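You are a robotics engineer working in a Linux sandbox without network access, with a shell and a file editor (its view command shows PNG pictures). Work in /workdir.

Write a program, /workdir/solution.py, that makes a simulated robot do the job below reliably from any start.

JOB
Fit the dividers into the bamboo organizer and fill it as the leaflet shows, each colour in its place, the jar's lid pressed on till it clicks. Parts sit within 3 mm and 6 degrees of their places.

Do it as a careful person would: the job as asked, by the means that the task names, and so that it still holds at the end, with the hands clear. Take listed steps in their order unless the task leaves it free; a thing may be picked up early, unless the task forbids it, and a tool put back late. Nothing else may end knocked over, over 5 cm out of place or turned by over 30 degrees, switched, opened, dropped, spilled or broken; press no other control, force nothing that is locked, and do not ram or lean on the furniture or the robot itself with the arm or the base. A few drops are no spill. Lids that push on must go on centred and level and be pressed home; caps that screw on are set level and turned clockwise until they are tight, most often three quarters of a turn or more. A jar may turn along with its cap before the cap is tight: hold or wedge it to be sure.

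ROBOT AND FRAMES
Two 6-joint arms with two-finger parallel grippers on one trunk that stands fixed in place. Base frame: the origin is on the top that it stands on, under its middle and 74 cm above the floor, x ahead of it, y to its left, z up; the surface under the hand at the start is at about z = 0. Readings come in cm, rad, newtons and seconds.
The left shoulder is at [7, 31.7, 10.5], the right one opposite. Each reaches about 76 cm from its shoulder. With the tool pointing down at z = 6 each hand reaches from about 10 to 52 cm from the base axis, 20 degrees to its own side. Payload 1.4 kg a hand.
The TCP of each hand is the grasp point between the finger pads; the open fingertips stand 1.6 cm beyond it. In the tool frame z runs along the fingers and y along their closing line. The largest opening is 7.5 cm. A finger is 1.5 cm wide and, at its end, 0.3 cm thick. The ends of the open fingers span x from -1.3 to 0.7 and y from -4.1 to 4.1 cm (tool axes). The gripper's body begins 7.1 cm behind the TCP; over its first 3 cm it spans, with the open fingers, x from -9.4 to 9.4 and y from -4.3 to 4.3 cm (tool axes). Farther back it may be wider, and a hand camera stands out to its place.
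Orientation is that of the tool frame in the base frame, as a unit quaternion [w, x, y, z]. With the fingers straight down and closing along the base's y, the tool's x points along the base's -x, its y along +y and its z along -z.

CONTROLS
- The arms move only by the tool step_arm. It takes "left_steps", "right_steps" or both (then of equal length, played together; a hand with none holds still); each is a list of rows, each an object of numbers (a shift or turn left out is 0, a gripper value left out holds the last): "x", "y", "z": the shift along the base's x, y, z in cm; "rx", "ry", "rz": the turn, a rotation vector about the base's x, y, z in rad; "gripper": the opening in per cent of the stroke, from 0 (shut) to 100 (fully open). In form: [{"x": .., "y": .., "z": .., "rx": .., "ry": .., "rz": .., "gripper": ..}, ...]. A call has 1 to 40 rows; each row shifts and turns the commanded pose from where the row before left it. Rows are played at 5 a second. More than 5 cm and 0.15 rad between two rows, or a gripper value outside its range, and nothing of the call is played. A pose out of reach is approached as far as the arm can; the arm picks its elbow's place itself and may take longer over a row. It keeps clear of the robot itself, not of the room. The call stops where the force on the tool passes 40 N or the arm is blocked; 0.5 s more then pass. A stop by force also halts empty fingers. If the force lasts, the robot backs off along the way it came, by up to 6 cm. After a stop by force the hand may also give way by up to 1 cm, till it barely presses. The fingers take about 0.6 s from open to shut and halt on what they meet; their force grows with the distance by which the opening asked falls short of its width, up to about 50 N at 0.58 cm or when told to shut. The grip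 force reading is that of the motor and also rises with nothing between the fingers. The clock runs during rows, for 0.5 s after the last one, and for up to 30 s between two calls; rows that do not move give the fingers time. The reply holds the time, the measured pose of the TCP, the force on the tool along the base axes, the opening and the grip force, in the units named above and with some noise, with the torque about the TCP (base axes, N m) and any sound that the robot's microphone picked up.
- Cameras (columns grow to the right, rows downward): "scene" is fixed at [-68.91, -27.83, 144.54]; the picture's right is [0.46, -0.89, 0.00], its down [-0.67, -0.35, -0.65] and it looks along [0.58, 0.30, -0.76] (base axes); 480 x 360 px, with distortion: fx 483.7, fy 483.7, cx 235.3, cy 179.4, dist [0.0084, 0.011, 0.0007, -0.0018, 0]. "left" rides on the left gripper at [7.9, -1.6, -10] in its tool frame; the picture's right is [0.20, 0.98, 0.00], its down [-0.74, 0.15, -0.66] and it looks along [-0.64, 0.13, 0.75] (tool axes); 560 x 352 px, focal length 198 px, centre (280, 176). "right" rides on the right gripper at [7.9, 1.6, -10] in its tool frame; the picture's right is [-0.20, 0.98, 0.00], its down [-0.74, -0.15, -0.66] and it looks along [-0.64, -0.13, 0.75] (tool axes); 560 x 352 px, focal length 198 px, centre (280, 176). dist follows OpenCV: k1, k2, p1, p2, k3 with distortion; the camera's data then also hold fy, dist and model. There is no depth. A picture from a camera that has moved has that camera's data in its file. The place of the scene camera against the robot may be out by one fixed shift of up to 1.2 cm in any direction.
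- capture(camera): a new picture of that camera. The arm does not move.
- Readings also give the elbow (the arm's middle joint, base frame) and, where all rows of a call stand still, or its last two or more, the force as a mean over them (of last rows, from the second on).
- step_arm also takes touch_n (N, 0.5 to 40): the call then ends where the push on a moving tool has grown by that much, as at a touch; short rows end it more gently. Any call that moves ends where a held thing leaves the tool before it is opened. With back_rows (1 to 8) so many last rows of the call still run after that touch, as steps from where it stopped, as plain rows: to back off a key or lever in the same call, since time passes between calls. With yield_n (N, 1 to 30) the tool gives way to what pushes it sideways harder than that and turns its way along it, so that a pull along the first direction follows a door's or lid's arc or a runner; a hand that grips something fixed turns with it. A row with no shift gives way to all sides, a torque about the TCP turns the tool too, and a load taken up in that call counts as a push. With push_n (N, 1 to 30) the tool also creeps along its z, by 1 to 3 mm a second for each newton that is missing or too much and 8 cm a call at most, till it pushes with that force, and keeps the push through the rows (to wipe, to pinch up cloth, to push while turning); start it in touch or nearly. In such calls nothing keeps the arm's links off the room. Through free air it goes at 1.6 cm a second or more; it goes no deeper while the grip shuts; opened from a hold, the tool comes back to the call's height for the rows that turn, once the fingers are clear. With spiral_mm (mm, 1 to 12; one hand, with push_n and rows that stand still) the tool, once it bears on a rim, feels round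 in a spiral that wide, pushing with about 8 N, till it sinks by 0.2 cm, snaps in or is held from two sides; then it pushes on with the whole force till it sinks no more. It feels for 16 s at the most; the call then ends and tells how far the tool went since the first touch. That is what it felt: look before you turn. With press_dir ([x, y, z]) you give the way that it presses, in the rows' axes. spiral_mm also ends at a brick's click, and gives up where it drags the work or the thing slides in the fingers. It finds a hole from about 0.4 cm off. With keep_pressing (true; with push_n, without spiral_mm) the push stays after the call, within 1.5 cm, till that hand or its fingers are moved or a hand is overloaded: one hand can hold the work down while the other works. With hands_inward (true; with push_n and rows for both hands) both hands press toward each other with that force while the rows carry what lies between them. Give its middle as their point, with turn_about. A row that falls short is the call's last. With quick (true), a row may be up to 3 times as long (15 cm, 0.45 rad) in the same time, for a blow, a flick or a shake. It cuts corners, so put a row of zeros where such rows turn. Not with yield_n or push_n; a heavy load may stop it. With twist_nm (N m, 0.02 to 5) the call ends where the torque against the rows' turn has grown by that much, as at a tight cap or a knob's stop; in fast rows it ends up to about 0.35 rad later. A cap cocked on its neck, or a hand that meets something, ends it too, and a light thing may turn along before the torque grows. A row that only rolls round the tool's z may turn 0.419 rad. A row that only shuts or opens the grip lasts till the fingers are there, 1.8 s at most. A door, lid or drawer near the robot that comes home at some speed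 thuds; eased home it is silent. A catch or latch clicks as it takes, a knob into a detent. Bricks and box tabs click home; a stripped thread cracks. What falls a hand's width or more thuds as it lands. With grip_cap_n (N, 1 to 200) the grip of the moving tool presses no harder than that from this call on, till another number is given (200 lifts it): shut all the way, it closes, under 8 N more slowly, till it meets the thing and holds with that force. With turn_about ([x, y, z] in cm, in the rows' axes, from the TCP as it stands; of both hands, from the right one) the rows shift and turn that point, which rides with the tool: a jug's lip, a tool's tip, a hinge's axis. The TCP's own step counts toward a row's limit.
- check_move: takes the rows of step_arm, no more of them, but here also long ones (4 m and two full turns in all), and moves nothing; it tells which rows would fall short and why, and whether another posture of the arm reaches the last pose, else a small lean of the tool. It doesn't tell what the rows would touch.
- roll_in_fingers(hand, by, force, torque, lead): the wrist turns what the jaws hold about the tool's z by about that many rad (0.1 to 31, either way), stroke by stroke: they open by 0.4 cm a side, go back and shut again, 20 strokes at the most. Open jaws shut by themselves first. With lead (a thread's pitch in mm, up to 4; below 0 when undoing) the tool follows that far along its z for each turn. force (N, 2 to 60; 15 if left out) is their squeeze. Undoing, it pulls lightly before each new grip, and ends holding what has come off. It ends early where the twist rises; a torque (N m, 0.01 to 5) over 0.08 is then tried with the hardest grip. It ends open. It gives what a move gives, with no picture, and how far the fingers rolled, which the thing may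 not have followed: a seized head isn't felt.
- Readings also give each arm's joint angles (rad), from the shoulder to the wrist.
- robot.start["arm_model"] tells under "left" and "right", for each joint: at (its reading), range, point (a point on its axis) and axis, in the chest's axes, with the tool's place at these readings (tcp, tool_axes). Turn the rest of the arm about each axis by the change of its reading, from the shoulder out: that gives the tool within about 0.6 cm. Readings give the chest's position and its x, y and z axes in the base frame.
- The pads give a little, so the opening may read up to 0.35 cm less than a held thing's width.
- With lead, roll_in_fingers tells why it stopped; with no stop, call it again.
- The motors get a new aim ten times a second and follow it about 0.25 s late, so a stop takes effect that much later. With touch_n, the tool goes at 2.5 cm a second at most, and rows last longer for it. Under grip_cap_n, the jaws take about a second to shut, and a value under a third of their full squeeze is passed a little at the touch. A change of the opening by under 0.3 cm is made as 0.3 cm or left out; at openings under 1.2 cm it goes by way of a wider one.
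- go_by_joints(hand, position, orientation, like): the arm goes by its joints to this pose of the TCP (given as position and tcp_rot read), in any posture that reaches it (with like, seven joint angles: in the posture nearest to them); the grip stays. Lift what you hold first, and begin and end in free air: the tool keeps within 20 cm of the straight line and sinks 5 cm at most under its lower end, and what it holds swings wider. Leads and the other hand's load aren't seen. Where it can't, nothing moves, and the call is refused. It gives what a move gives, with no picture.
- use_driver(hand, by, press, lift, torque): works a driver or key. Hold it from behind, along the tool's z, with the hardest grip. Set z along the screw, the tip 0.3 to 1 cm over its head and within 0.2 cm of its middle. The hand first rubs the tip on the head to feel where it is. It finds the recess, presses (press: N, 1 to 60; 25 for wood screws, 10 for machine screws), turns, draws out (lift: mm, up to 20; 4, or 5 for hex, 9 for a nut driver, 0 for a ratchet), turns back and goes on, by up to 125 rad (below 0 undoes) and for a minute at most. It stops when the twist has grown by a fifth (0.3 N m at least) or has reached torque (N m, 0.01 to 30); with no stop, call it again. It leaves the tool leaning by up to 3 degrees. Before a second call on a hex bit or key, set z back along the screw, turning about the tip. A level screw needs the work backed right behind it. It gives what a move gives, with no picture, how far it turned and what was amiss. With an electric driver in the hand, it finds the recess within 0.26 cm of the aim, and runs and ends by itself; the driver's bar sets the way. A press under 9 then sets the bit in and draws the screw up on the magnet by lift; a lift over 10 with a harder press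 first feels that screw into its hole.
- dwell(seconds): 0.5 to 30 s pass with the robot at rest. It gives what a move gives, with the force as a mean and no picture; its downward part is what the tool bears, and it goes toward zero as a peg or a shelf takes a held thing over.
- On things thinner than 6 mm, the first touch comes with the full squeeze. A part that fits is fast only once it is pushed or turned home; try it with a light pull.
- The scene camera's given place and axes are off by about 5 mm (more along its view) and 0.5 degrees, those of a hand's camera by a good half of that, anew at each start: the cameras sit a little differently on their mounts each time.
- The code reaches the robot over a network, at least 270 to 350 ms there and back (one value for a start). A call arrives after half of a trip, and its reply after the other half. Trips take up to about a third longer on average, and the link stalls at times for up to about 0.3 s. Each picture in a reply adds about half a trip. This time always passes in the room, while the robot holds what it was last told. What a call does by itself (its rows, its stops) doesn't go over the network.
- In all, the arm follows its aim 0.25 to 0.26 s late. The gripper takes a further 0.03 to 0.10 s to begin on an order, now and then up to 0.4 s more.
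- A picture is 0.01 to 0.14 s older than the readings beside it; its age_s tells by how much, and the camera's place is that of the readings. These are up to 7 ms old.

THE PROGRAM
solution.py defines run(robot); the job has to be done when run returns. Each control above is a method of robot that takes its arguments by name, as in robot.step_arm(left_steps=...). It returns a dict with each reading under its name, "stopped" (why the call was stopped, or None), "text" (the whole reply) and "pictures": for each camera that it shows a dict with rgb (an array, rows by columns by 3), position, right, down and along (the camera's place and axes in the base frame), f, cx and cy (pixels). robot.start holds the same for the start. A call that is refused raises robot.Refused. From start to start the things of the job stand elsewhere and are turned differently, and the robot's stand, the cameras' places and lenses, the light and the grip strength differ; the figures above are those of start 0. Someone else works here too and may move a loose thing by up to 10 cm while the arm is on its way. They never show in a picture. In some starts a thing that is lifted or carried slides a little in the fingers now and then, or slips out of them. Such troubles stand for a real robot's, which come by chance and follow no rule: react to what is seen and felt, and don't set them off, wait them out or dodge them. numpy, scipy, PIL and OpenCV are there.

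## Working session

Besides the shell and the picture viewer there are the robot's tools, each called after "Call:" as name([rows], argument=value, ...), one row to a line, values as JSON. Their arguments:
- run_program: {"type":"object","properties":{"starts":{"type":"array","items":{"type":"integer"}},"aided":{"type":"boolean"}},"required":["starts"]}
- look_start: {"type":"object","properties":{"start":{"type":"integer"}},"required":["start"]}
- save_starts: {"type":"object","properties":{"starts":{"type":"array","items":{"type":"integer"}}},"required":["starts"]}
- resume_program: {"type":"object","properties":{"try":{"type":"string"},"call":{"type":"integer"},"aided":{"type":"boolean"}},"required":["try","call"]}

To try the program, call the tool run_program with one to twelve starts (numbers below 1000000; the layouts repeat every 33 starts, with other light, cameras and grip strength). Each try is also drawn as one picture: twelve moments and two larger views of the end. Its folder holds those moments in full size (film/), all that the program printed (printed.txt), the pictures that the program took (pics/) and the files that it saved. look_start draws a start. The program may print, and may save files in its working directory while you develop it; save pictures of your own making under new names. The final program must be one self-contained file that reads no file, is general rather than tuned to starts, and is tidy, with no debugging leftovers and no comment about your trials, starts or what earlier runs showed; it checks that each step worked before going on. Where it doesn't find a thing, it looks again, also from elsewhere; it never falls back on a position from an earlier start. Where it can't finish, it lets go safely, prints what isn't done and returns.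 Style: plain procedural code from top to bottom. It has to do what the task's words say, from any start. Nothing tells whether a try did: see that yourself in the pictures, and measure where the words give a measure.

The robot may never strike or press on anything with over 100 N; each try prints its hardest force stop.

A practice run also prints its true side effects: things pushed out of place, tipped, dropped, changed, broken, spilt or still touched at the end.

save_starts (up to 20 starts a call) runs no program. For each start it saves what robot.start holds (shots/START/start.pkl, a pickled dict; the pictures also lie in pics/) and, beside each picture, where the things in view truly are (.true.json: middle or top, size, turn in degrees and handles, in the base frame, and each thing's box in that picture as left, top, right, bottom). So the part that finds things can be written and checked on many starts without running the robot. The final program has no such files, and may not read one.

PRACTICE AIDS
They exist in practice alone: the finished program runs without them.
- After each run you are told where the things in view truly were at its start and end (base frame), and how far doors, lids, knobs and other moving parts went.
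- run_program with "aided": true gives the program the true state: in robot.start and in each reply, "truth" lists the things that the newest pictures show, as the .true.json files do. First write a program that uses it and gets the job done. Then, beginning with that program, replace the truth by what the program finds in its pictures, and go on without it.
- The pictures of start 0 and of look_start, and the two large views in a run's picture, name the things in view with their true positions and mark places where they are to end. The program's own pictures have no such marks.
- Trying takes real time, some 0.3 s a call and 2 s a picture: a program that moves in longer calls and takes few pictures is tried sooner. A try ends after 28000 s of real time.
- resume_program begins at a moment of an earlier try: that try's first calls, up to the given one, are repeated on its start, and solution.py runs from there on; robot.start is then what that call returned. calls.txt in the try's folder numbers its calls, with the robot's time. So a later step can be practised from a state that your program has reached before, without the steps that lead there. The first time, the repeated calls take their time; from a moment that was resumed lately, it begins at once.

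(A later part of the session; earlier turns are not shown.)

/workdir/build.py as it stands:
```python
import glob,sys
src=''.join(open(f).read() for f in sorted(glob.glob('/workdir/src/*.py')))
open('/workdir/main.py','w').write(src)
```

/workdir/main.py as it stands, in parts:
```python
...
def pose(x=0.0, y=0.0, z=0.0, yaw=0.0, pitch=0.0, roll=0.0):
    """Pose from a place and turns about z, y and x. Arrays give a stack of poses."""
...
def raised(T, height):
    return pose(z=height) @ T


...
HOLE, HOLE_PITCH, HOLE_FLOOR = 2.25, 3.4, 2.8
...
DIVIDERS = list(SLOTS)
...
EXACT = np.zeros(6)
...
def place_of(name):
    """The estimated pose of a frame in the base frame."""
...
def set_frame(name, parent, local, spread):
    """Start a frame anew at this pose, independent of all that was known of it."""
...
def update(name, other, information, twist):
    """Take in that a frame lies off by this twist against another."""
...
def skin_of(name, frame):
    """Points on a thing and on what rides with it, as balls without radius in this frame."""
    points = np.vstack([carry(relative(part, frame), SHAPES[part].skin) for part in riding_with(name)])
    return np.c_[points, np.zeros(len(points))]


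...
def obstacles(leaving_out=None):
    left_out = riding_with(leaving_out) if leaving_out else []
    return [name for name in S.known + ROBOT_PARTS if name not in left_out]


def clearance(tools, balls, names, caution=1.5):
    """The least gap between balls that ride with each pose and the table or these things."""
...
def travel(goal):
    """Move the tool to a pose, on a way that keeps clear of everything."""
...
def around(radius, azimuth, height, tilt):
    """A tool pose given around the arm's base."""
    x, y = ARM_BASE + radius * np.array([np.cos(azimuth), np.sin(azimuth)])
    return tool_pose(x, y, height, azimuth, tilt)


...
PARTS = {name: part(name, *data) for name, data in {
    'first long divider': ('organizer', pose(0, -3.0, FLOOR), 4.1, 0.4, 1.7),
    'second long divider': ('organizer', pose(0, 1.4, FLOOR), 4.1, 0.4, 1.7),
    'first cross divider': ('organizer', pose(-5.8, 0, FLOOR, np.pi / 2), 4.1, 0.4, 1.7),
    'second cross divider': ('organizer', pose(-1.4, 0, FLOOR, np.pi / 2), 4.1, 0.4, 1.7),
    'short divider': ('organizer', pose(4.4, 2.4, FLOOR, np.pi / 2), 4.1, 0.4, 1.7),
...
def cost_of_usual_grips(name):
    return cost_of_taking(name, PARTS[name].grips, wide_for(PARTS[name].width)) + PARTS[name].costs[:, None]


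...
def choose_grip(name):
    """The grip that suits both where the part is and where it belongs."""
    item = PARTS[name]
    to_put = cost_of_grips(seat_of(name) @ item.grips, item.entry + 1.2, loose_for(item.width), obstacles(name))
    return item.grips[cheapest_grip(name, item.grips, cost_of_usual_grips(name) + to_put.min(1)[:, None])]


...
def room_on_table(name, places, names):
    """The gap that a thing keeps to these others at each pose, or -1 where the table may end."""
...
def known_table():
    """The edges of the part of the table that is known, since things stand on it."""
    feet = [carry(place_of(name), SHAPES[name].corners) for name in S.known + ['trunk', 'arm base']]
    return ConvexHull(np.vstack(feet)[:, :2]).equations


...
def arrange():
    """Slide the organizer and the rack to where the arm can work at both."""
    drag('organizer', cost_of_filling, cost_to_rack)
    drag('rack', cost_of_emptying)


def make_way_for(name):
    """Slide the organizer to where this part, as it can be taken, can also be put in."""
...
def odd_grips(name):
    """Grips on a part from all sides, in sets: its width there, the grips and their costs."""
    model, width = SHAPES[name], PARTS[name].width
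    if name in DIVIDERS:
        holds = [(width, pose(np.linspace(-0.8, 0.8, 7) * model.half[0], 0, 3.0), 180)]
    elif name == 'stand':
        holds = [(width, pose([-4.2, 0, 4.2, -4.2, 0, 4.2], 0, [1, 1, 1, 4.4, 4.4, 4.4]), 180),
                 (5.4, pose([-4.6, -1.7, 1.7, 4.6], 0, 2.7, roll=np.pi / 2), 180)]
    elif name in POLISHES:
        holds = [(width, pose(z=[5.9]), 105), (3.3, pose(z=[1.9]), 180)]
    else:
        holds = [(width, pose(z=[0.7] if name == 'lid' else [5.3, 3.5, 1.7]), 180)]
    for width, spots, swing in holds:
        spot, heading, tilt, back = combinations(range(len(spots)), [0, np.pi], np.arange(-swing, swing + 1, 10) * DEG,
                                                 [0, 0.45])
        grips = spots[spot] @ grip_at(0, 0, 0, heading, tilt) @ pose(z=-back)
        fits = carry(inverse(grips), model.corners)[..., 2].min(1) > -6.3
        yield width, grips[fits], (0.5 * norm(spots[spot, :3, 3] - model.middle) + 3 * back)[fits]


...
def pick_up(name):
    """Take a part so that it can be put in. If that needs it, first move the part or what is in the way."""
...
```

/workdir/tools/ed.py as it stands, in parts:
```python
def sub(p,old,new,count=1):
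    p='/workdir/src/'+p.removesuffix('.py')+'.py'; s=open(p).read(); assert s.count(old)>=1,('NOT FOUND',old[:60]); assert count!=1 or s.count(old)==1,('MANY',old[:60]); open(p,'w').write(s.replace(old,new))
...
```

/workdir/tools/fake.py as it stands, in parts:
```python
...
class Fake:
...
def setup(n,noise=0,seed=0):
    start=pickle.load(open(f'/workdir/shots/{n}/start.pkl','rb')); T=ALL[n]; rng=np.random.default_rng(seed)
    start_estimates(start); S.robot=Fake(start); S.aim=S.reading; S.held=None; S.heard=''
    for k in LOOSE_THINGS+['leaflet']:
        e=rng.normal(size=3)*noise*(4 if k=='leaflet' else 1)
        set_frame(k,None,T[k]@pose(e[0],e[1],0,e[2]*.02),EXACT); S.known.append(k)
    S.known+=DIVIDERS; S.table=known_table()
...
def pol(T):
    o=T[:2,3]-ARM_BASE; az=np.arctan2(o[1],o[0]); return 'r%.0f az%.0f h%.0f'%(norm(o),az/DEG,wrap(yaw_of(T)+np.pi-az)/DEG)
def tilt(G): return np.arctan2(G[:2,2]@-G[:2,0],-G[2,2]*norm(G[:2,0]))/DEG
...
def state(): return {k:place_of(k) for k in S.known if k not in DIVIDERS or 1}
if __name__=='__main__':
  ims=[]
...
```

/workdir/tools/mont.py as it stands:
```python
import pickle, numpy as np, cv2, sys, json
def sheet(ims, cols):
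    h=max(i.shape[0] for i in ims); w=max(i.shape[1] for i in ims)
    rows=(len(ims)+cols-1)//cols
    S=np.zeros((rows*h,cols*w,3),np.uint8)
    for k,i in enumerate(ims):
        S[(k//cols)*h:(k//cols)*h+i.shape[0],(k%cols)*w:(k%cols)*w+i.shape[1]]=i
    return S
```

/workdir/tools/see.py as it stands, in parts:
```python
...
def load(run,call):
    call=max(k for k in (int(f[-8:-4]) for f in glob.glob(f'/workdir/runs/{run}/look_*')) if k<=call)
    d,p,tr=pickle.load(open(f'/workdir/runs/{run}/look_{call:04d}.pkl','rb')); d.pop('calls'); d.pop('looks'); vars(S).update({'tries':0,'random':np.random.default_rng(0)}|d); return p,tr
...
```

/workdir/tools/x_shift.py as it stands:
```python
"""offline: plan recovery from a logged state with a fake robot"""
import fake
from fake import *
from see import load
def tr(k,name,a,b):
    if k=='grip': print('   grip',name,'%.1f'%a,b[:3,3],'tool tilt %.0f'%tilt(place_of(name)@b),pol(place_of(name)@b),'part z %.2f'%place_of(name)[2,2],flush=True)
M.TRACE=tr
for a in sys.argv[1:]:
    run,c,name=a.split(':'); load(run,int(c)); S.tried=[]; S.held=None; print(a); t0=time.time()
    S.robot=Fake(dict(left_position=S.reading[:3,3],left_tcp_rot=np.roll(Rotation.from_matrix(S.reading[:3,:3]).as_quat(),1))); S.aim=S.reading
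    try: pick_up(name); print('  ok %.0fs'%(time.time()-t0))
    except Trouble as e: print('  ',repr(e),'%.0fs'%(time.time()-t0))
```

```bash
cd /workdir; export OMP_NUM_THREADS=1 OPENBLAS_NUM_THREADS=1; cat tools/lab.py | head -60; cat > tools/x_arr.py <<'E'
"""offline: cache the arranged state of each layout"""
import fake
from fake import *
out={}
for n in range(33):
    setup(n); 
    try:
        travel(around(27,0,17,.4)); M.arrange()
        for k in DIVIDERS:
            try: choose_grip(k)
            except Trouble: M.make_way_for(k); choose_grip(k)
            set_frame(k,PARTS[k].home,PARTS[k].place,EXACT)
        travel(around(27,0,17,.4))
    except Trouble as e: print(n,e)
    out[n]=pickle.dumps({k:v for k,v in vars(S).items() if k not in('robot',)}); print(n,flush=True,end=' ')
pickle.dump(out,open('/workdir/tools/arranged.pkl','wb'))
E
cd tools; timeout 570 python3 x_arr.py
```

```text
import sys,pickle,copy,time; sys.path.insert(0,'/workdir'); sys.path.insert(0,'/workdir/tools')
import main as M
from main import *
from mont import sheet
np.set_printoptions(precision=2,suppress=True,linewidth=170)
def truth_things(tr):
    """name -> pose from a truth list"""
    out={}; ds=[]
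    for t in tr:
        n=t['name']; c=t['centre'] if 'centre' in t else None
        if c is None: continue
        T=pose(c[0],c[1],t['foot_top_z'][0],t['yaw']*DEG)
        if 'divider' in n: ds.append((n,T)); continue
        n={'bamboo organizer':'organizer','lipstick stand':'stand','cotton swab jar':'jar','jar lid':'lid'}.get(n,n.replace('nail ',''))
        if n in SHAPES and n!='leaflet': out[n]=T
    if len(ds)==5:
        c=np.mean([T[:3,3] for n,T in ds],0); R=pose(c[0],c[1],0,yaw_of(ds[0][1])); out['rack']=R
        for n,T in ds:
            y=(inverse(R)@T)[1,3]; out[min(SLOTS,key=lambda k:abs(SLOTS[k]-y))]=T
    return out
def load7(n):
    L=pickle.load(open(f'/workdir/runs/007_start{n}/log.pkl','rb')); T={}
    for l in [L[0]['start']]+L[1:]:
        for k,v in truth_things(l['truth']).items(): T.setdefault(k,v)
    return L[0]['start'],L[1:-1],T
def overlay(view,names=None,k=2,crop=None,mask=True):
    im=cv2.resize(view.rgb[...,::-1].astype(np.uint8),None,fx=k,fy=k,interpolation=cv2.INTER_CUBIC)
    for n in names or S.known:
        e=visible_edges(view,[n])
        for p,a,b in zip(e.pixels,e.inner,e.outer):
            q=((p+0.5)*k-0.5); cv2.circle(im,(int(q[0]*16),int(q[1]*16)),12,(0,255,0) if a!=b else (255,255,0),-1,cv2.LINE_AA,4)
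    if mask:
        c=cv2.resize(view.clear,None,fx=k,fy=k,interpolation=cv2.INTER_NEAREST); im[cv2.morphologyEx(c,cv2.MORPH_GRADIENT,np.ones((2,2)))>0]=(255,0,255)
    if crop: im=im[crop[1]*k:crop[3]*k,crop[0]*k:crop[2]*k]
    return im
def table_colour0(L):
    px=np.vstack([l['pic']['rgb'][:130:4,::4].reshape(-1,3) for l in L]).astype(float)
    c=np.median(px,0)
    for tol in (0.3,0.15,0.08,0.05):
        f=np.log((px+6)/(c+6)); m=(np.abs(f[:,0]-f[:,1])<tol)&(np.abs(f[:,2]-f[:,1])<tol)&(np.abs(f[:,1])<0.5)
        c=np.median(px[m],0)
    return c
def setview(l):
    note_reply(l['r']); v=make_view(l['pic']); v.clear=clear_of_hand(v,FINGERS); note_reading(v.reading); return v
PAL=np.array([(90,90,90),(255,255,255),(0,0,0),(230,180,90),(250,240,190),(120,50,20),(255,0,0),(0,200,200),(255,255,0),(0,0,255),(255,130,200),(255,120,0),(150,0,200),(0,220,0)],float)[:,::-1]
def classes(v): return np.einsum('cyx,ck->yxk',v.likely/(v.likely.sum(0)+0.5),PAL).astype(np.uint8)
def debug_fit(v,names):
    ims=[]; orig=M.edge_peaks
    def eo(view,e,reach):
        o,c=orig(view,e,reach); im=view.rgb[...,::-1].astype(np.uint8).copy()
        for p,n,a,b in zip(e.pixels,e.normals,o[0],c[0]):
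            if b>0.02: cv2.line(im,tuple((p*16).astype(int)),tuple(((p+n*a)*16).astype(int)),(0,int(255*min(1,2*b)),int(255*(1-min(1,2*b)))),1,cv2.LINE_AA,4)
            cv2.circle(im,tuple(p.round().astype(int)),0,(255,0,0),-1)
        cv2.putText(im,str(reach),(5,20),0,0.6,(0,0,255),2); ims.append(im[:260]); return o,c
    M.edge_peaks=eo; r=fit(v,names); M.edge_peaks=orig
    cv2.imwrite('/workdir/v/a.png',sheet([classes(v)[:260]]+ims,3)); return r
LEAF={0:(55.8,7.7,-35),1:(56.7,5.4,-31),2:(48.6,-13.9,-104),3:(54.7,-13.3,-93),4:(57.4,-11.3,-98),5:(55,-20,-84),6:(57.4,6.9,-52),7:(46.5,3.1,-53),8:(57.8,-15.4,-81),9:(61.6,18.8,-61),10:(61.6,-6.5,-95),11:(59.1,19.6,-42),12:(46.8,12.6,-40),13:(46.2,3.9,-41),14:(44.7,-10.2,-97),15:(44.9,4.8,-50),16:(54.2,-12.6,-103),17:(63,18.8,-52),18:(62.1,18.3,-40),19:(52.2,-15.1,-80),20:(51.4,9.2,-43),21:(60.1,23.5,-44),22:(45,-19,-69),23:(56.5,7.9,-59),24:(58.2,9.8,-27),25:(60.5,9.8,-63),26:(52.6,12.1,-33),27:(56.8,9,-55),28:(48.9,10.6,-45),29:(58.2,19.1,-34),30:(53.6,10.9,-49),31:(50.7,5.9,-53),32:(58.7,12.5,-49)}
def layout(n):
    import glob,json
    tr=[]
0 1 2 3 4 5 6 7 8 9 10 11 12 13 14 15 16 17 18 19 20 21 22 23 24 25 26 27 28 29 30 31 32 
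```

```bash
cd /workdir; export OMP_NUM_THREADS=1 OPENBLAS_NUM_THREADS=1; cat > tools/x_move.py <<'E'
"""offline: move a loose thing at random and see if it can still be taken"""
import fake
from fake import *
import collections
AR=pickle.load(open('/workdir/tools/arranged.pkl','rb'))
ORDER=list(PARTS)[5:]
def state_for(n,name):
    setup(n); vars(S).update(pickle.loads(AR[n]))
    S.robot=Fake(dict(left_position=S.reading[:3,3],left_tcp_rot=np.roll(Rotation.from_matrix(S.reading[:3,:3]).as_quat(),1))); S.aim=S.reading; S.tried=[]
    for k in ORDER[:ORDER.index(name)]: set_frame(k,PARTS[k].home,PARTS[k].place,EXACT)
def moved(n,name,seed):
    state_for(n,name); rng=np.random.default_rng([n,ORDER.index(name),seed]); T=place_of(name)
    for _ in range(200):
        d,a,t=rng.uniform(4,10),rng.uniform(0,6.283),rng.uniform(-.6,.6)
        P=pose(d*np.cos(a),d*np.sin(a))@T@pose(yaw=t)
        if room_on_table(name,P[None],obstacles(name))[0]>0.9 or clearance(raised(P[None],1.0),skin_of(name,name),obstacles(name))[0]>0.95:
            set_frame(name,None,P,EXACT); S.table=known_table(); return P
if __name__=='__main__':
    M.TRACE=lambda *a:None
    bad=[]; cnt=collections.Counter(); tot=collections.Counter()
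    for n in range(33):
        for name in ORDER:
            for seed in range(4):
                P=moved(n,name,seed)
                if P is None: continue
                tot[name]+=1
                if not np.isfinite(cost_of_usual_grips(name).min()): cnt[name]+=1; bad.append((n,name,seed,'take',pol(P)))
                else:
                    try: choose_grip(name)
                    except NoGrip: bad.append((n,name,seed,'put',pol(P)))
    print(tot,cnt)
    for b in bad: print(b)
    pickle.dump(bad,open('/workdir/tools/bad.pkl','wb'))
E
cd tools; time timeout 570 python3 x_move.py
```

```text
Counter({'red polish': 132, 'teal polish': 132, 'yellow polish': 132, 'blue polish': 132, 'stand': 132, 'pink lipstick': 132, 'orange lipstick': 132, 'purple lipstick': 132, 'jar': 132, 'lid': 132}) Counter({'stand': 6, 'lid': 2})
(0, 'stand', 0, 'take', 'r48 az-53 h84')
(0, 'stand', 1, 'take', 'r50 az-47 h102')
(0, 'stand', 2, 'take', 'r50 az-46 h102')
(18, 'stand', 2, 'take', 'r49 az-44 h96')
(21, 'stand', 0, 'take', 'r49 az-41 h94')
(22, 'lid', 1, 'take', 'r55 az-75 h86')
(22, 'lid', 3, 'take', 'r54 az-74 h88')
(32, 'stand', 0, 'take', 'r47 az-53 h96')
real	3m11.346s
user	3m4.336s
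sys	0m6.628s
```

```bash
cd /workdir; export OMP_NUM_THREADS=1 OPENBLAS_NUM_THREADS=1; cat tools/ed.py; python3 - <<'E'
import sys; sys.path.insert(0,'tools')
from ed import *
sub('k_fallen','''                 (5.4, pose([-4.6, -1.7, 1.7, 4.6], 0, 2.7, roll=np.pi / 2), 180)]''','''                 (5.4, pose([-4.6, -1.7, 1.7, 4.6], 0, 2.7, roll=np.pi / 2), 180),
                 (2 * HOLE_PITCH - HOLE, pose(0, 0, [5.3], np.pi / 2), 40)]''')
E
python3 build.py; cat > tools/x_move2.py <<'E'
from x_move import *
def tr(k,name,a,b):
    if k=='grip': print('   grip',name,'%.1f'%a,b[:3,3],'tool tilt %.0f'%tilt(place_of(name)@b),pol(place_of(name)@b),'part z %.2f'%place_of(name)[2,2],flush=True)
M.TRACE=tr
for n,name,seed,*r in pickle.load(open('/workdir/tools/bad.pkl','rb')):
    moved(n,name,seed); print(n,name,r); t0=time.time()
    try: pick_up(name); print('  ok %.0fs'%(time.time()-t0))
    except Trouble as e: print('  ',repr(e),'%.0fs'%(time.time()-t0))
E
cd tools; python3 x_move2.py; python3 x_shift.py 043_start84:643:stand
```

```text
def sub(p,old,new,count=1):
    p='/workdir/src/'+p.removesuffix('.py')+'.py'; s=open(p).read(); assert s.count(old)>=1,('NOT FOUND',old[:60]); assert count!=1 or s.count(old)==1,('MANY',old[:60]); open(p,'w').write(s.replace(old,new))
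def fn(p,name,new):
    """replace a top-level function"""
    import re
    p='/workdir/src/'+p.removesuffix('.py')+'.py'; s=open(p).read(); m=re.search(r'^def %s\(.*?(?=^\S|\Z)'%name,s[:],re.S|re.M)
    a=s.index('def %s('%name); b=re.search(r'\n\n\n(?=\S)',s[a:]); b=a+b.start()+1 if b else len(s)
    open(p,'w').write(s[:a]+new.strip('\n')+'\n'+s[b:] if new.strip() else s[:a]+s[b+2:])
0 stand ['take', 'r48 az-53 h84']
   grip stand 5.1 [-0.   -0.33  5.92] tool tilt 20 r48 az-53 h-6 part z 1.00
   grip stand 3.1 [-0.2   0.    5.88] tool tilt 8 r36 az-56 h-90 part z 1.00
  ok 18s
0 stand ['take', 'r50 az-47 h102']
   grip stand 5.5 [-0.   -0.33  5.92] tool tilt 20 r50 az-47 h12 part z 1.00
   grip stand 3.8 [-0.2   0.    5.88] tool tilt 8 r42 az-32 h-90 part z 1.00
  ok 18s
0 stand ['take', 'r50 az-46 h102']
   grip stand 5.3 [-0.   -0.33  5.92] tool tilt 20 r50 az-46 h12 part z 1.00
   grip stand 3.8 [-0.2   0.    5.88] tool tilt 8 r42 az-32 h-90 part z 1.00
  ok 18s
18 stand ['take', 'r49 az-44 h96']
   grip stand 6.8 [-0.   -0.33  5.92] tool tilt 20 r48 az-44 h6 part z 1.00
   grip stand 3.1 [ 0.29 -0.    5.9 ] tool tilt 16 r42 az12 h30 part z 1.00
  ok 15s
21 stand ['take', 'r49 az-41 h94']
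   grip stand 5.0 [-0.   -0.33  5.92] tool tilt 20 r49 az-41 h4 part z 1.00
   grip stand 3.8 [-0.2   0.    5.88] tool tilt 8 r42 az-44 h-90 part z 1.00
  ok 15s
22 lid ['take', 'r55 az-75 h86']
   NoGrip('there is no grip for the lid') 1s
22 lid ['take', 'r54 az-74 h88']
   NoGrip('there is no grip for the lid') 1s
32 stand ['take', 'r47 az-53 h96']
   grip stand 4.7 [-0.   -0.33  5.92] tool tilt 20 r46 az-53 h6 part z 1.00
   grip stand 3.8 [ 0.2  -0.    5.88] tool tilt 8 r42 az-52 h90 part z 1.00
  ok 12s
043_start84:643:stand
   grip stand 3.1 [ 0.2  -0.    5.88] tool tilt 8 r41 az-45 h-88 part z 1.00
   Trouble('the stand is not where it was') 0s
```

```bash
cd /workdir; grep -n -A30 "RESULT blue" runs/043_start84/log.txt | cut -c1-220; ls runs/043_start84 | tail -40 | tr '\n' ' '; cat tools/x_level.py | head -40
```

```text
235: 630 RESULT blue polish True
236- 630 SNAP blue_polish
237- 631 grip stand cost 3.4 [ 0.2  -0.    5.88] tilt 8
238- 635 TRUE moved lipstick stand [34.9  0.7  2.7] -> [40.5 -7.1  2.7] tilt 0
239- 635 weak stand 0.04 len 318
240- 635 TROUBLE stand the stand is not where it was at ['pick_up', 'grasp', 'reach_for']
241- 637 weak stand 0.03 len 324
242- 640 weak stand 0.23 len 261
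243- 640 sighting stand [ 37.86 -11.63   0.3 ] 0.4007486459336847
244- 643 FOUND stand [34.87  0.37 -0.01] -> [40.46 -7.38  0.  ]
245- 643 sighting stand [ 37.86 -11.63   0.3 ] 0.49276477365493776
246- 643 TROUBLE stand there is no grip for the stand at ['pick_up', 'clear_round']
247- 645 TROUBLE stand there is no grip for the stand at ['pick_up', 'clear_round']
248- 647 TROUBLE stand there is no grip for the stand at ['pick_up', 'clear_round']
249- 649 TROUBLE stand there is no grip for the stand at ['pick_up', 'clear_round']
250- 651 TROUBLE stand there is no grip for the stand at ['pick_up', 'clear_round']
251- 653 TROUBLE stand there is no grip for the stand at ['pick_up', 'clear_round']
252- 655 TROUBLE stand there is no grip for the stand at ['pick_up', 'clear_round']
253- 657 TROUBLE stand there is no grip for the stand at ['pick_up', 'clear_round']
254- 659 TROUBLE stand there is no grip for the stand at ['pick_up', 'clear_round']
255- 661 SITS stand [-15.79  32.19  -0.45   0.16   0.04  64.32] 
256- 663 FINAL sta:35.82/-0.5/0 pin:20.57/-3.3/0 ora:21.67/-3.3/0 pur:15.87/-3.3/0 jar:30.48/-0.5/0 lid:27.53/-6.7/0
look_0585.pkl look_0588.pkl look_0591.pkl look_0593.pkl look_0598.pkl look_0601.pkl look_0603.pkl look_0605.pkl look_0615.pkl look_0619.pkl look_0624.pkl look_0627.pkl look_0630.pkl look_0635.pkl look_0637.pkl look_0640.pkl look_0643.pkl look_0645.pkl look_0647.pkl look_0649.pkl look_0651.pkl look_0653.pkl look_0655.pkl look_0657.pkl look_0659.pkl look_0661.pkl pics printed.txt snap_arranged.pkl snap_blue_polish.pkl snap_first_cross_divider.pkl snap_first_long_divider.pkl snap_red_polish.pkl snap_second_cross_divider.pkl snap_second_long_divider.pkl snap_short_divider.pkl snap_survey.pkl snap_teal_polish.pkl snap_yellow_polish.pkl solution.py """full run, with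 two dividers first swung in the fingers and levelled again"""
import sys; sys.path.insert(0,'/workdir/tools')
from devrun import *
def truth_of(name):
    t=max([t for t in D.truth if t['name']==true_name(name)],key=lambda t:t['centre'][2]); c=(place_of(name)@pose(z=2))[:3,3]
    return 'true-est',t['centre']-c,'tilt',t['tilt'],'est %.1f'%(np.arccos(min(1,place_of(name)[2,2]))/DEG),'swing',deg(difference(S.grip,relative('hand',name)))
def run(robot):
    real=M.put_in; done=set(); rng=np.random.default_rng(int(robot.start['left_position'][0]*1000))
    def put(name):
        if name in ('second long divider','short divider') and name not in done:
            done.add(name); G=S.grip; a=rng.choice([-20,-12,-7,7,10])
            try:
                S.grip=G@PADS@pose(pitch=a*DEG)@inverse(PADS); level(name); log('LEVEL swung',a,*truth_of(name))
            except NoWay as e: log('LEVEL skipped',a,e)
            S.grip=G; level(name); log('LEVEL back',*truth_of(name))
        real(name)
    M.put_in=put
    M.run(Wrap(robot)); final(robot)
```

```bash
cd /workdir; grep -n -A95 "RESULT purple" runs/043_start65/log.txt | tail -110 | cut -c1-200 | grep -v weak
```

```text
324- 903 closed stand 3.55 28.7
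325- 910 middle stand [0.09 0.06] [0.4, -0.1, -0.8]
326- 911 middle stand [ 0.03 -0.04] [-0.3, -0.2, -1.2]
327- 920 SITS stand [ 0.02  0.06  0.02  0.07  0.   -0.09] 
328- 920 RESULT stand True
329- 920 SNAP stand
330- 921 SITS pink lipstick [ 0.04  0.02  0.   -0.01  0.   -0.  ] 
331- 921 RESULT pink lipstick True
332- 921 SNAP pink_lipstick
334- 922 SITS orange lipstick [ 0.    0.03  0.    0.    0.01 -0.  ] 
335- 922 RESULT orange lipstick True
336- 922 SNAP orange_lipstick
337- 923 SITS purple lipstick [-0.16  0.01  0.    0.01  0.01 -0.  ] 
338: 923 RESULT purple lipstick True
339- 923 SNAP purple_lipstick
340- 924 grip jar cost 1.7 [-0.1   0.17  6.09] tilt 8
341- 928 TRUE moved cotton swab jar [13.4 -4.7  3.5] -> [  5.7 -11.1   3.5] tilt 0
343- 928 FOUND jar [13.4  -4.67 -0.  ] -> [  5.63 -10.84   0.  ]
344- 929 check row 9 (row 9: the arm would meet the robot's body; short by 0.3 cm and 0.0 rad; no
345- 930 check row 9 (row 9: the arm would meet the robot's body; short by 0.3 cm and 0.0 rad; no
346- 931 check row 9 (row 9: the arm would meet the robot's body; short by 0.3 cm and 0.0 rad; no
347- 932 check row 9 (row 9: the arm would meet the robot's body; short by 0.3 cm and 0.0 rad; no
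348- 933 check row 9 (row 9: the arm would meet the robot's body; short by 0.3 cm and 0.0 rad; no
349- 933 TROUBLE jar there is no free way at ['pick_up', 'grasp', 'reach_for', 'travel']
350- 936 grip jar cost 3.9 [-0.1  -0.03  6.03] tilt 0
351- 937 TROUBLE jar there is no free way at ['pick_up', 'grasp', 'reach_for', 'travel']
352- 940 grip jar cost 4.4 [0.05 0.01 6.14] tilt -12
353- 941 TROUBLE jar there is no free way at ['pick_up', 'grasp', 'reach_for', 'travel']
354- 944 grip jar cost 5.3 [0.04 0.02 6.14] tilt -12
355- 945 TROUBLE jar there is no free way at ['pick_up', 'grasp', 'reach_for', 'travel']
356- 948 grip jar cost 6.2 [0.19 0.05 6.19] tilt -24
357- 959 closed jar 4.88 29.6
358- 976 over jar [ 0.01  0.04  4.35  0.05 -0.05 -0.  ] None
359- 977 lower jar [3.8  3.86 0.  ] [ 0.3 -0.3 -0.6]
360- 978 lower jar [3.25 3.34 0.  ] [ 0.4 -0.6 -0.5]
361- 979 lower jar [2.7  2.79 0.  ] [ 1.   0.2 -0.3]
362- 980 lower jar [2.15 2.27 0.  ] [ 0.4 -0.2  0.3]
363- 981 lower jar [1.6  1.77 0.  ] [-0.1 -0.5 -1. ]
364- 982 lower jar [1.05 1.21 0.  ] [-0.8  0.   1.5]
365- 983 lower jar [0.5  0.63 0.  ] [0.7 0.7 0.6]
366- 987 middle jar [ 0.07 -0.22] [-0.3, 0.6, -0.1]
367- 988 middle jar [-0.09  0.14] [-0.3, 1.3, -0.9]
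368- 989 middle jar [-0.07  0.09] [0.6, -0.1, -0.9]
369- 990 middle jar [ 0.02 -0.01] [1.0, -0.2, -0.9]
370- 999 SITS jar [ 0.17 -0.11 -0.01 -0.01  0.06 -0.  ] 
371- 999 RESULT jar True
372- 999 SNAP jar
373-1000 grip lid cost 7.5 [0.   0.2  1.81] tilt 8
374-1016 closed lid 5.07 29.6
375-1029 over lid [-0.01 -0.06  1.11  0.06 -0.07  0.  ] None
376-1030 lower lid [0.8  0.89 0.  ] [0.3 0.  0.5]
377-1033 press 1.07 [-0.6  0.8  0. ]
378-1034 press 0.85 [-0.5  0.   0.9]
379-1035 press 0.79 [-0.4  1.3 -0.4]
380-1036 press 0.59 [0.  0.2 0. ]
381-1037 press 0.44 [0.5 0.2 1.3]
382-1038 press 0.32 [0.4 0.1 4. ]
383-1039 press 0.30 [1.1 0.2 6.5]
384-1040 press 0.26 [ 0.  -0.4 10.7]
385-1041 SOUND snap
386-1041 press 0.16 [ 0.3  0.  12.5]
387-1043 middle lid [ 0.12 -0.13] [-0.4, -0.4, -0.7]
388-1044 middle lid [-0.07  0.09] [-0.7, 0.2, -1.3]
389-1045 middle lid [-0.07  0.04] [0.7, -0.1, -1.1]
390-1046 middle lid [-0.07  0.04] [0.6, 0.1, -0.1]
391-1047 middle lid [ 0.   -0.02] [1.2, 0.6, 3.6]
392-1050 SITS lid [ 0.06 -0.04  0.12  0.23 -0.2   0.  ] 
393-1050 RESULT lid True
394-1050 SNAP lid
395-1057 SITS jar [ 0.22 -0.11 -0.01 -0.01  0.05 -0.  ] 
396-1057 SITS jar [ 0.22 -0.11 -0.01 -0.01  0.05 -0.  ] 
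397-1058 grip jar cost 0.9 [ 0.28 -0.07  8.03] tilt 16
398-1071 closed jar 5.09 25.6
399-1077 middle jar [ 0.06 -0.03] [-0.9, 0.9, -2.1]
400-1078 middle jar [-0.07  0.03] [-0.7, 0.0, -1.1]
401-1079 middle jar [-0.05  0.03] [0.7, -0.6, -0.7]
402-1080 middle jar [-0.05  0.03] [0.2, -0.2, -0.4]
403-1081 middle jar [-0.    0.02] [0.2, -1.0, 0.6]
404-1090 SITS jar [ 0.26  0.05 -0.01 -0.04  0.08  0.  ] 
405-1090 SITS jar [ 0.26  0.05 -0.01 -0.04  0.08  0.  ] 
406-1091 grip jar cost 1.0 [ 0.14 -0.25  8.03] tilt 16
407-1106 closed jar 5.07 29.5
408-1111 middle jar [0.09 0.  ] [-1.3, 2.0, -1.7]
409-1112 middle jar [-0.07  0.1 ] [-1.3, -0.3, -1.1]
410-1113 middle jar [-0.09  0.07] [0.2, 0.2, -1.0]
411-1114 middle jar [-0.05 -0.  ] [0.7, -0.1, 0.5]
412-1123 SITS jar [ 0.24 -0.09 -0.02 -0.02  0.07  0.  ] 
413-1123 SITS jar [ 0.24 -0.09 -0.02 -0.02  0.07  0.  ] 
414-1124 grip jar cost 1.0 [ 0.2  -0.2   8.03] tilt 16
415-1138 closed jar 5.09 26.8
416-1144 middle jar [0.06 0.01] [0.6, 0.2, -1.0]
417-1145 middle jar [-0.11  0.1 ] [-0.4, -0.1, -1.8]
418-1146 middle jar [-0.11  0.06] [1.0, -0.9, -0.5]
419-1147 middle jar [-0.13  0.01] [0.9, -0.5, -1.0]
420-1148 middle jar [-0.13  0.05] [1.9, -0.9, -0.9]
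421-1149 middle jar [-0.12 -0.04] [1.1, -0.7, 0.0]
422-1159 SITS jar [ 0.25  0.02 -0.01 -0.03  0.08 -0.  ] 
423-1159 SITS jar [ 0.25  0.02 -0.01 -0.03  0.08 -0.  ] 
424-1160 grip jar cost 1.0 [ 0.29 -0.    8.03] tilt 16
425-1173 closed jar 5.09 29.7
426-1179 middle jar [ 0.04 -0.04] [1.2, 0.0, -0.6]
427-1180 middle jar [-0.11 -0.04] [-0.4, 0.8, -1.0]
428-1181 middle jar [-0.04  0.  ] [0.2, -0.4, -1.2]
429-1190 SITS jar [ 0.26  0.16 -0.01 -0.09  0.08  0.  ] 
430-1190 SITS jar [ 0.26  0.16 -0.01 -0.09  0.08  0.  ] 
431-1191 grip jar cost 1.0 [0.28 0.07 8.03] tilt 16
432-1202 closed jar 5.07 29.7
```

```bash
cd /workdir; cat src/e_seeing.py
```

```text
# ---------------------------------------------------------------- finding and following things

LOOSE_THINGS = ['organizer', 'rack', 'stand', 'jar', 'lid', *POLISHES, *LIPSTICKS]
WOOD = {COLOUR_NAMES.index(colour) for colour in ('bamboo', 'pale', 'brown')}


def colour_of_table(pictures):
    """The commonest colour near the arm's base, where the pictures show mostly table."""
    pixels = np.vstack([picture['rgb'][:130:4, ::4].reshape(-1, 3) for picture in pictures]) + 6.0
    colour = np.median(pixels, 0)
    for tolerance in (0.3, 0.15, 0.08, 0.05):
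        red, green, blue = np.log(pixels / colour).T
        alike = (np.maximum(abs(red - green), abs(blue - green)) < tolerance) & (abs(green) < 0.5)
        colour = np.median(pixels[alike], 0)
    return colour - 6


def recall(view):
    """Put the estimated hand where it was when the picture was taken."""
    note_reading(view.reading)
    view.clear = clear_of_hand(view, FINGERS)


def corners_of(names):
    """The corners of these things, in the first one's frame."""
    return np.vstack([carry(relative(name, names[0]), SHAPES[name].corners) for name in names])


def paint_outline(canvas, pixels, value):
    cv2.fillConvexPoly(canvas, cv2.convexHull(np.int32(pixels.clip(-3e3, 3e3) * 16)), value, shift=4)


def unexplained(view, names):
    """The part of the picture that neither the hand nor these things cover."""
    free = np.uint8(view.clear)
    for name in names:
        paint_outline(free, project(view, carry(relative(name, 'camera'), SHAPES[name].corners)), 0)
    return cv2.erode(free, np.ones((3, 3)))


def blobs_of(view, names, explained):
    """The largest patches with the colours of these things that no other thing explains."""
    colours = {colour for name in names for colour in SHAPES[name].colours if colour > BLACK}
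    colours |= WOOD if colours & WOOD else set()
    free = unexplained(view, [other for other in explained if colours & set(SHAPES[other].colours)
                              or other == 'leaflet' and colours & WOOD])
    mask = free * (view.likely[list(colours)].sum(0) > 0.5 * view.likely.sum(0) + 0.3)
    mask = cv2.morphologyEx(cv2.morphologyEx(mask, cv2.MORPH_OPEN, np.ones((3, 3))),
                            cv2.MORPH_CLOSE, np.ones((3, 3)))
    _, labels, stats, _ = cv2.connectedComponentsWithStats(mask)
    largest = [k + 1 for k in np.argsort(-stats[1:, cv2.CC_STAT_AREA])[:4]
               if stats[k + 1, cv2.CC_STAT_AREA] > 50]
    return [cv2.findNonZero(np.uint8(labels == k))[:, 0].astype(float) for k in largest], free


def best_draw(score, seeds, spread, stages):
    """Search at random for the values with the highest score, in ever narrower stages."""
    random = np.random.default_rng(0)
    for width, count in stages:
        steps = random.normal(size=(count, len(spread))) * spread * width
        draws = np.vstack([seeds, np.resize(seeds, steps.shape) + steps])
        scores = score(draws)
        seeds = draws[np.argsort(-scores)[:count // 25]]
    return seeds[0], scores.max()


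def match_blob(view, blob, free, corners):
    """The pose on the table whose outline best covers the blob, and how well it does."""
    scale = min(1.0, 50 / np.ptp(blob, axis=0).max())
    free = cv2.resize(free, None, fx=scale, fy=scale, interpolation=cv2.INTER_NEAREST)
    patch = np.zeros_like(free)
    paint_outline(patch, blob * scale, 1)
    patch &= free
    corners = corners[ConvexHull(corners).vertices]
    eye, ray = place_of('camera')[:3, 3], rays_through(view, blob.mean(0))
    middle = eye + ray * (corners[:, 2].mean() - eye[2]) / min(ray[2], -0.05)
    size = norm(corners[:, :2]).max()
    doubt = np.sqrt(uncertainty('camera')[3:, 3:].trace()) * norm(middle - eye) / 2

    def overlap(pixels):
        canvas = np.zeros_like(free)
        paint_outline(canvas, pixels * scale, 1)
        return cv2.countNonZero(canvas & patch) / cv2.countNonZero(canvas & free | patch)

    def score(draws):
        outlines = project(view, carry(inverse(place_of('camera')) @ pose(*draws.T), corners))
        return np.array([overlap(pixels) for pixels in outlines]) - 0.01 * np.square(draws[:, 2] / doubt)

    best, match = best_draw(score, [[*middle[:2], 0, 0]], [size + 1, size + 1, doubt, 3],
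                            [(0.4, 400), (0.2, 200), (0.08, 150), (0.03, 80)])
    return pose(*best * [1, 1, 0, 1]), match


def match_tops(view, name):
    """Poses on the table where the picture, redrawn from above, shows this white thing's top."""
    model, cell = SHAPES[name], 0.25
    top = 2 * model.half[2]
    grid = np.dstack(np.meshgrid(np.arange(-15, 70, cell), np.arange(-35, 65, cell), top))
    pixels = project(view, carry(inverse(place_of('camera')), grid))
    whiteness = view.features[..., 2] - 2 * abs(view.features[..., :2]).sum(-1)
    plan = sample(whiteness.clip(-0.8, 0.8) * view.clear, pixels)
    plan += np.random.default_rng(0).normal(0, 0.05, plan.shape).astype(np.float32)
    size = int(model.half.max() / cell) + 5
    patch = np.dstack(np.meshgrid(*[np.arange(-size, size + 1) * cell] * 2, top - 0.05))
    matches = []
    for yaw in np.arange(0, 180, 10 if name == 'stand' else 180) * DEG:
        points = carry(pose(yaw=-yaw), patch)
        heights = np.einsum('yxk,pfk->yxpf', points, model.planes[..., :3]) + model.planes[..., 3]
        gap = heights.max(-1).min(-1)
        counts = (abs(points[..., :2]) < model.half[:2]).all(-1) if name == 'stand' else gap < 0.9
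        match = cv2.matchTemplate(plan, np.float32(gap < 0), cv2.TM_CCOEFF_NORMED, mask=np.uint8(counts))
        for _ in range(3):
            _, score, _, (column, row) = cv2.minMaxLoc(match)
            matches.append((pose(*grid[row + size, column + size, :2], 0, yaw), score))
            cv2.circle(match, (column, row), size, 0, -1)
    return [match for match in matches if match[1] > 0.62]


def find_leaflet(views):
    """Find the leaflet as the sheet that covers most of the printed cream paper in the pictures."""
    across, up = combinations(np.linspace(-20.5, 20.5, 16), np.linspace(0.02, 0.98, 13))
    points = np.c_[14 * up, across, 26.5 * up]
    S.known = [name for name in S.known if name != 'leaflet']
    others = np.vstack([carry(place_of(name), SHAPES[name].middle + SHAPES[name].half * [(1, 1, 0), (1, -1, 0),
                                                                                         (-1, 1, 0), (-1, -1, 0)])
                        for name in S.known])
    cameras, votes = [], []
    for view in views:
        recall(view)
        cameras.append(inverse(place_of('camera')))
        redness, blueness, brightness = cv2.split(view.features)
        free, overexposed = unexplained(view, S.known), view.rgb[..., 0] > 248
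        paper = np.minimum((redness - 0.015) / 0.03 + 9 * overexposed, brightness / 0.15).clip(-0.7, 1)
        paper = cv2.morphologyEx(np.float32(paper), cv2.MORPH_CLOSE, np.ones((9, 9)))
        near_print = cv2.dilate(np.uint8(free * (redness - blueness > 0.3)), np.ones((81, 81)))
        votes.append(cv2.blur(np.minimum(paper, near_print) * free, (9, 9)))

    def score(draws, nearest=22):
        places, total = pose(*draws[:, :2].T, 0, draws[:, 2]), 0
        for view, camera, vote in zip(views, cameras, votes):
            poses = camera @ places
            seen = carry(poses, points)
            facing = (poses[:, :3, 3] * (poses[:, :3, :3] @ [0.88, 0, -0.47])).sum(-1).clip(0)
            total += facing * (sample(vote, project(view, seen)) / seen[..., 2].clip(nearest) ** 3).sum(1)
        inside = ([7, 21] - abs(carry(inverse(places), others)[..., :2] - [7, 0])).min(-1).max(-1)
        return total * np.exp(-0.1 * inside.clip(0))

    starts = about_base(*combinations(np.arange(25, 90, 5), np.arange(-80, 41, 6) * DEG, np.arange(-1.2, 1.3, 0.3)))
    best, match = best_draw(score, np.c_[starts[:, :2, 3], yaw_of(starts) + np.pi], [4, 4, 0.2],
                            [(0.5, 2000), (0.7, 2000), (0.35, 800)])
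    if match > 0.02:
        # Close views get their full weight only now, since any pale patch near the camera would outvote the sheet.
        best = best_draw(lambda draws: score(draws, 12), [best], [4, 4, 0.2], [(1, 1500), (0.5, 800), (0.15, 400)])[0]
        set_frame('leaflet', None, pose(*best[:2], 0, best[2]), EXACT)
        S.known.append('leaflet')
    TRACE('leaflet', best, match, None)


def find(view, name, bar=0.0):
    """Look anywhere on the table for a fit of a thing, with its riders, over the bar. Tells if there is one."""
    names = riding_with(name) if name in S.known or name != 'rack' else ['rack', *DIVIDERS]
    others = [other for other in S.known if other not in names]
    missed = bar or name in S.lost or name not in S.known
    if name in ('stand', 'lid'):
        matches = match_tops(view, name) if missed else []
    else:
        blobs, free = blobs_of(view, names, others if missed else S.known)
        corners = corners_of(names)[48 if name in LIPSTICKS else 0:]
        matches = [match_blob(view, blob, free, corners) for blob in blobs]
        matches = [match for match in matches if match[1] > 0.65]
    core = SHAPES[name].middle + SHAPES[name].half * np.vstack([np.eye(3), -np.eye(3)]) * 0.6
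    matches = [(place, score) for place, score in matches if norm(place[:2, 3] - ARM_BASE) < 90 and
               clearance(place[None], np.c_[core, np.zeros(6)], others + ROBOT_PARTS, 0)[0] > 0]
    frame = S.frames[name]
    before = frame.parent, frame.local, S.covariance.copy()
    places = [place for place, _ in sorted(matches, key=lambda match: -match[1])[:3]]
    if name == 'rack' and name not in S.known:
        places += [place @ pose(yaw=np.pi) for place in places]
    elif name in ('organizer', 'rack') and name in S.known:
        places = [place @ pose(yaw=np.pi * ((inverse(place) @ frame.local)[0, 0] < 0)) for place in places]
    fits = []
    for place in places:
        set_frame(name, None, place, EXACT)
        loosen_on_table(name, 0.8, 0.1)
        result = fit(view, names)
        TRACE(name, 0, result, place)
        boxy = name in ('stand', 'rack') or name == 'organizer' and name in S.known
        if agrees(result, 0.75) and result.quality > bar and (
                not boxy or result.creases > 0.6 and result.length > 8 * SHAPES[name].half.sum()):
            fits.append((result, place))
    if not fits:
        frame.parent, frame.local, S.covariance = before
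        return False
    result, place = max(fits, key=lambda pair: pair[0].quality)
    set_frame(name, None, place, EXACT)
    loosen_on_table(name, 20, 1)
    update(name, 'camera', 0.1 * result.information, result.twist)
    S.known += [other for other in names if other not in S.known]
    S.lost.discard(name)
    TRACE('found', name, before[1], None)
    return True


def turn_organizer_right(views, margin=1.0):
    """Tell the organizer's ends apart by which way round its grooves fit the pictures. Tells if it was wrong."""
    frame, found = S.frames['organizer'], []
    for _ in range(2):
        found.append(0)
        for view in views:
            recall(view)
            result = fit(view, ['organizer'])
            found[-1] += result.creases * result.length if result else 0
        frame.local = frame.local @ pose(yaw=np.pi)
    TRACE('flip', found, None, None)
    wrong = found[1] > margin * found[0]
    if wrong:
        set_frame('organizer', None, frame.local @ pose(yaw=np.pi), [0.2, 0.2, 0.005, 5e-4, 5e-4, 0.01])
    return wrong


def turn_lid_right(view):
    """Tell from close by which side up the lid lies. On its hollow side the rim is brighter than the inside."""
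    place, angles = place_of('lid'), np.arange(36) * 10 * DEG
    rings = np.array([2.42, 2.05])[:, None, None] * np.c_[np.cos(angles), np.sin(angles), 0 * angles]
    pixels = project(view, carry(relative('lid', 'camera'), rings + [0, 0, 1.4 * (place[2, 2] > 0)]))
    rim, inside = sample(view.features, pixels)[..., 2]
    close = norm(relative('lid', 'camera')[:3, 3]) < 23 and sample(view.clear, pixels).mean() > 0.9
    if close and place[2, 2] * np.sign(np.median(rim - inside) - 0.18) > 0.95:
        set_frame('lid', None, place @ pose(z=1.4, roll=np.pi), np.repeat([0.2, 0.01], 3))


def TRACE(*a):
    pass


def agrees(result, share=0.6):
    return result is not None and result.length >= 40 and result.trust > share


def allow_for_moving(name):
    """Allow for a thing having slid in the fingers, in its slot or on the table."""
    if name == S.held:
        loosen(name, [0.4, 0.02, 0.4, 0.004, 0.07, 0.004], relative('hand', name) @ PADS)
    elif name in DIVIDERS and S.frames[name].parent:
        loosen(name, [0.5, 0.07, 0.5, 0.08 if S.frames[name].parent == 'rack' else 0.01, 0.06, 0.005])
    else:
        loosen_on_table(name, 0.7, 0.08)


def colour_cover(view, name, twist):
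    """How many more pixels show a thing's own colour than not, where it would lie after this twist."""
    frame, local = S.frames[name], S.frames[name].local
    frame.local = local @ from_twist(twist)
    outline = np.zeros(view.clear.shape, np.uint8)
    paint_outline(outline, project(view, carry(relative(name, 'camera'), SHAPES[name].corners)), 1)
    rows, columns = 2 * np.array(np.nonzero((outline * view.clear)[::2, ::2]))
    colours = cast(rays_through(view, np.c_[columns, rows]), [name])[1]
    frame.local, likely = local, view.likely[:, rows, columns]
    votes = 2 * likely[colours, np.arange(len(rows))] / (likely.sum(0) + 0.3) - 1
    return 4 * votes[colours > BLACK].sum()


def fit_if_moved(view, name, result):
    """A clearly better fit that allows for a thing having moved, or else the given one."""
    frame = S.frames[name]
    local, covariance = frame.local, S.covariance
    best, bar = (result, local, covariance), max(result.score + 2.4 if result else 0, 2.5)
    cover = colour_cover(view, name, EXACT) if name == S.held and name not in DIVIDERS else None
    for swing in np.arange(-48, 49, 8) * DEG if name == S.held and not agrees(result, 0.7) else [0]:
        frame.local, S.covariance = PADS @ pose(pitch=swing) @ inverse(PADS) @ local, covariance.copy()
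        allow_for_moving(name)
        wider = fit(view, riding_with(name))
        if agrees(wider, 0.65) and wider.score > bar and (
                cover is None or colour_cover(view, name, wider.twist) >= cover):
            if wider.surprise > 12 and name != S.held:
                loosen_on_table(name, 5, 0.5)
            best, bar = (wider, frame.local, S.covariance), wider.score
    result, frame.local, S.covariance = best
    return result


def follow(view, name):
    """Update a thing from the picture. If its place is seen to be empty, it counts as lost."""
    result = fit(view, riding_with(name))
    if name == S.held or agrees(result, -1) and (result.share < 0.75 or result.surprise > 20):
        result = fit_if_moved(view, name, result)
    # A box that has slid along its walls still fits in part.
    doubtful = name in ('organizer', 'rack') and result and result.length > 150 and result.quality < 1.5
    if doubtful and find(view, name, result.quality + 0.15):
        result = fit(view, riding_with(name))
    TRACE('follow', name, result, None)
    if agrees(result):
        update(name, 'camera', result.information, result.twist)
        view.seen.add(name)
        S.lost.discard(name)
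    elif result and result.share < 0.4 and result.length > 70:
        S.lost.add(name)


def observe(view, closely=(), sought=LOOSE_THINGS):
    """Take in a picture: the camera's pose, the things that show, and those that moved."""
    recall(view)
    view.seen = set()
    resting = [name for name in S.known if name not in {*S.lost, *riding_with('hand'), 'leaflet'}]
    result = fit(view, resting) if resting else None
    if agrees(result, 0.7) and result.surprise < 70:
        update(resting[0], 'camera', 0.1 * result.information, result.twist)
    for name in S.known:
        if S.frames[name].parent in (None, 'hand') and name != 'leaflet' or name in closely:
            follow(view, name)
    if 'lid' in view.seen.intersection(closely) and S.frames['lid'].parent is None:
        turn_lid_right(view)
    for name in sought:
        may_have_moved = name in POLISHES + LIPSTICKS + ['jar'] and S.frames[name].parent is None
        missed = name not in S.known or name in S.lost and name != S.held
        if name not in S.fallen and (missed or may_have_moved and name not in view.seen) and find(view, name):
            follow(view, name)


def fit_fingers(view):
    """Learn from the outline of the empty fingers how the camera sits on the hand."""
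    view.clear = clear_of_hand(view, [])
    result = fit(view, FINGERS)
    if agrees(result, 0.7):
        update(FINGERS[0], 'camera', 0.3 * result.information, result.twist)
    TRACE('fingers', 0, result, S.frames['camera'].local)
```

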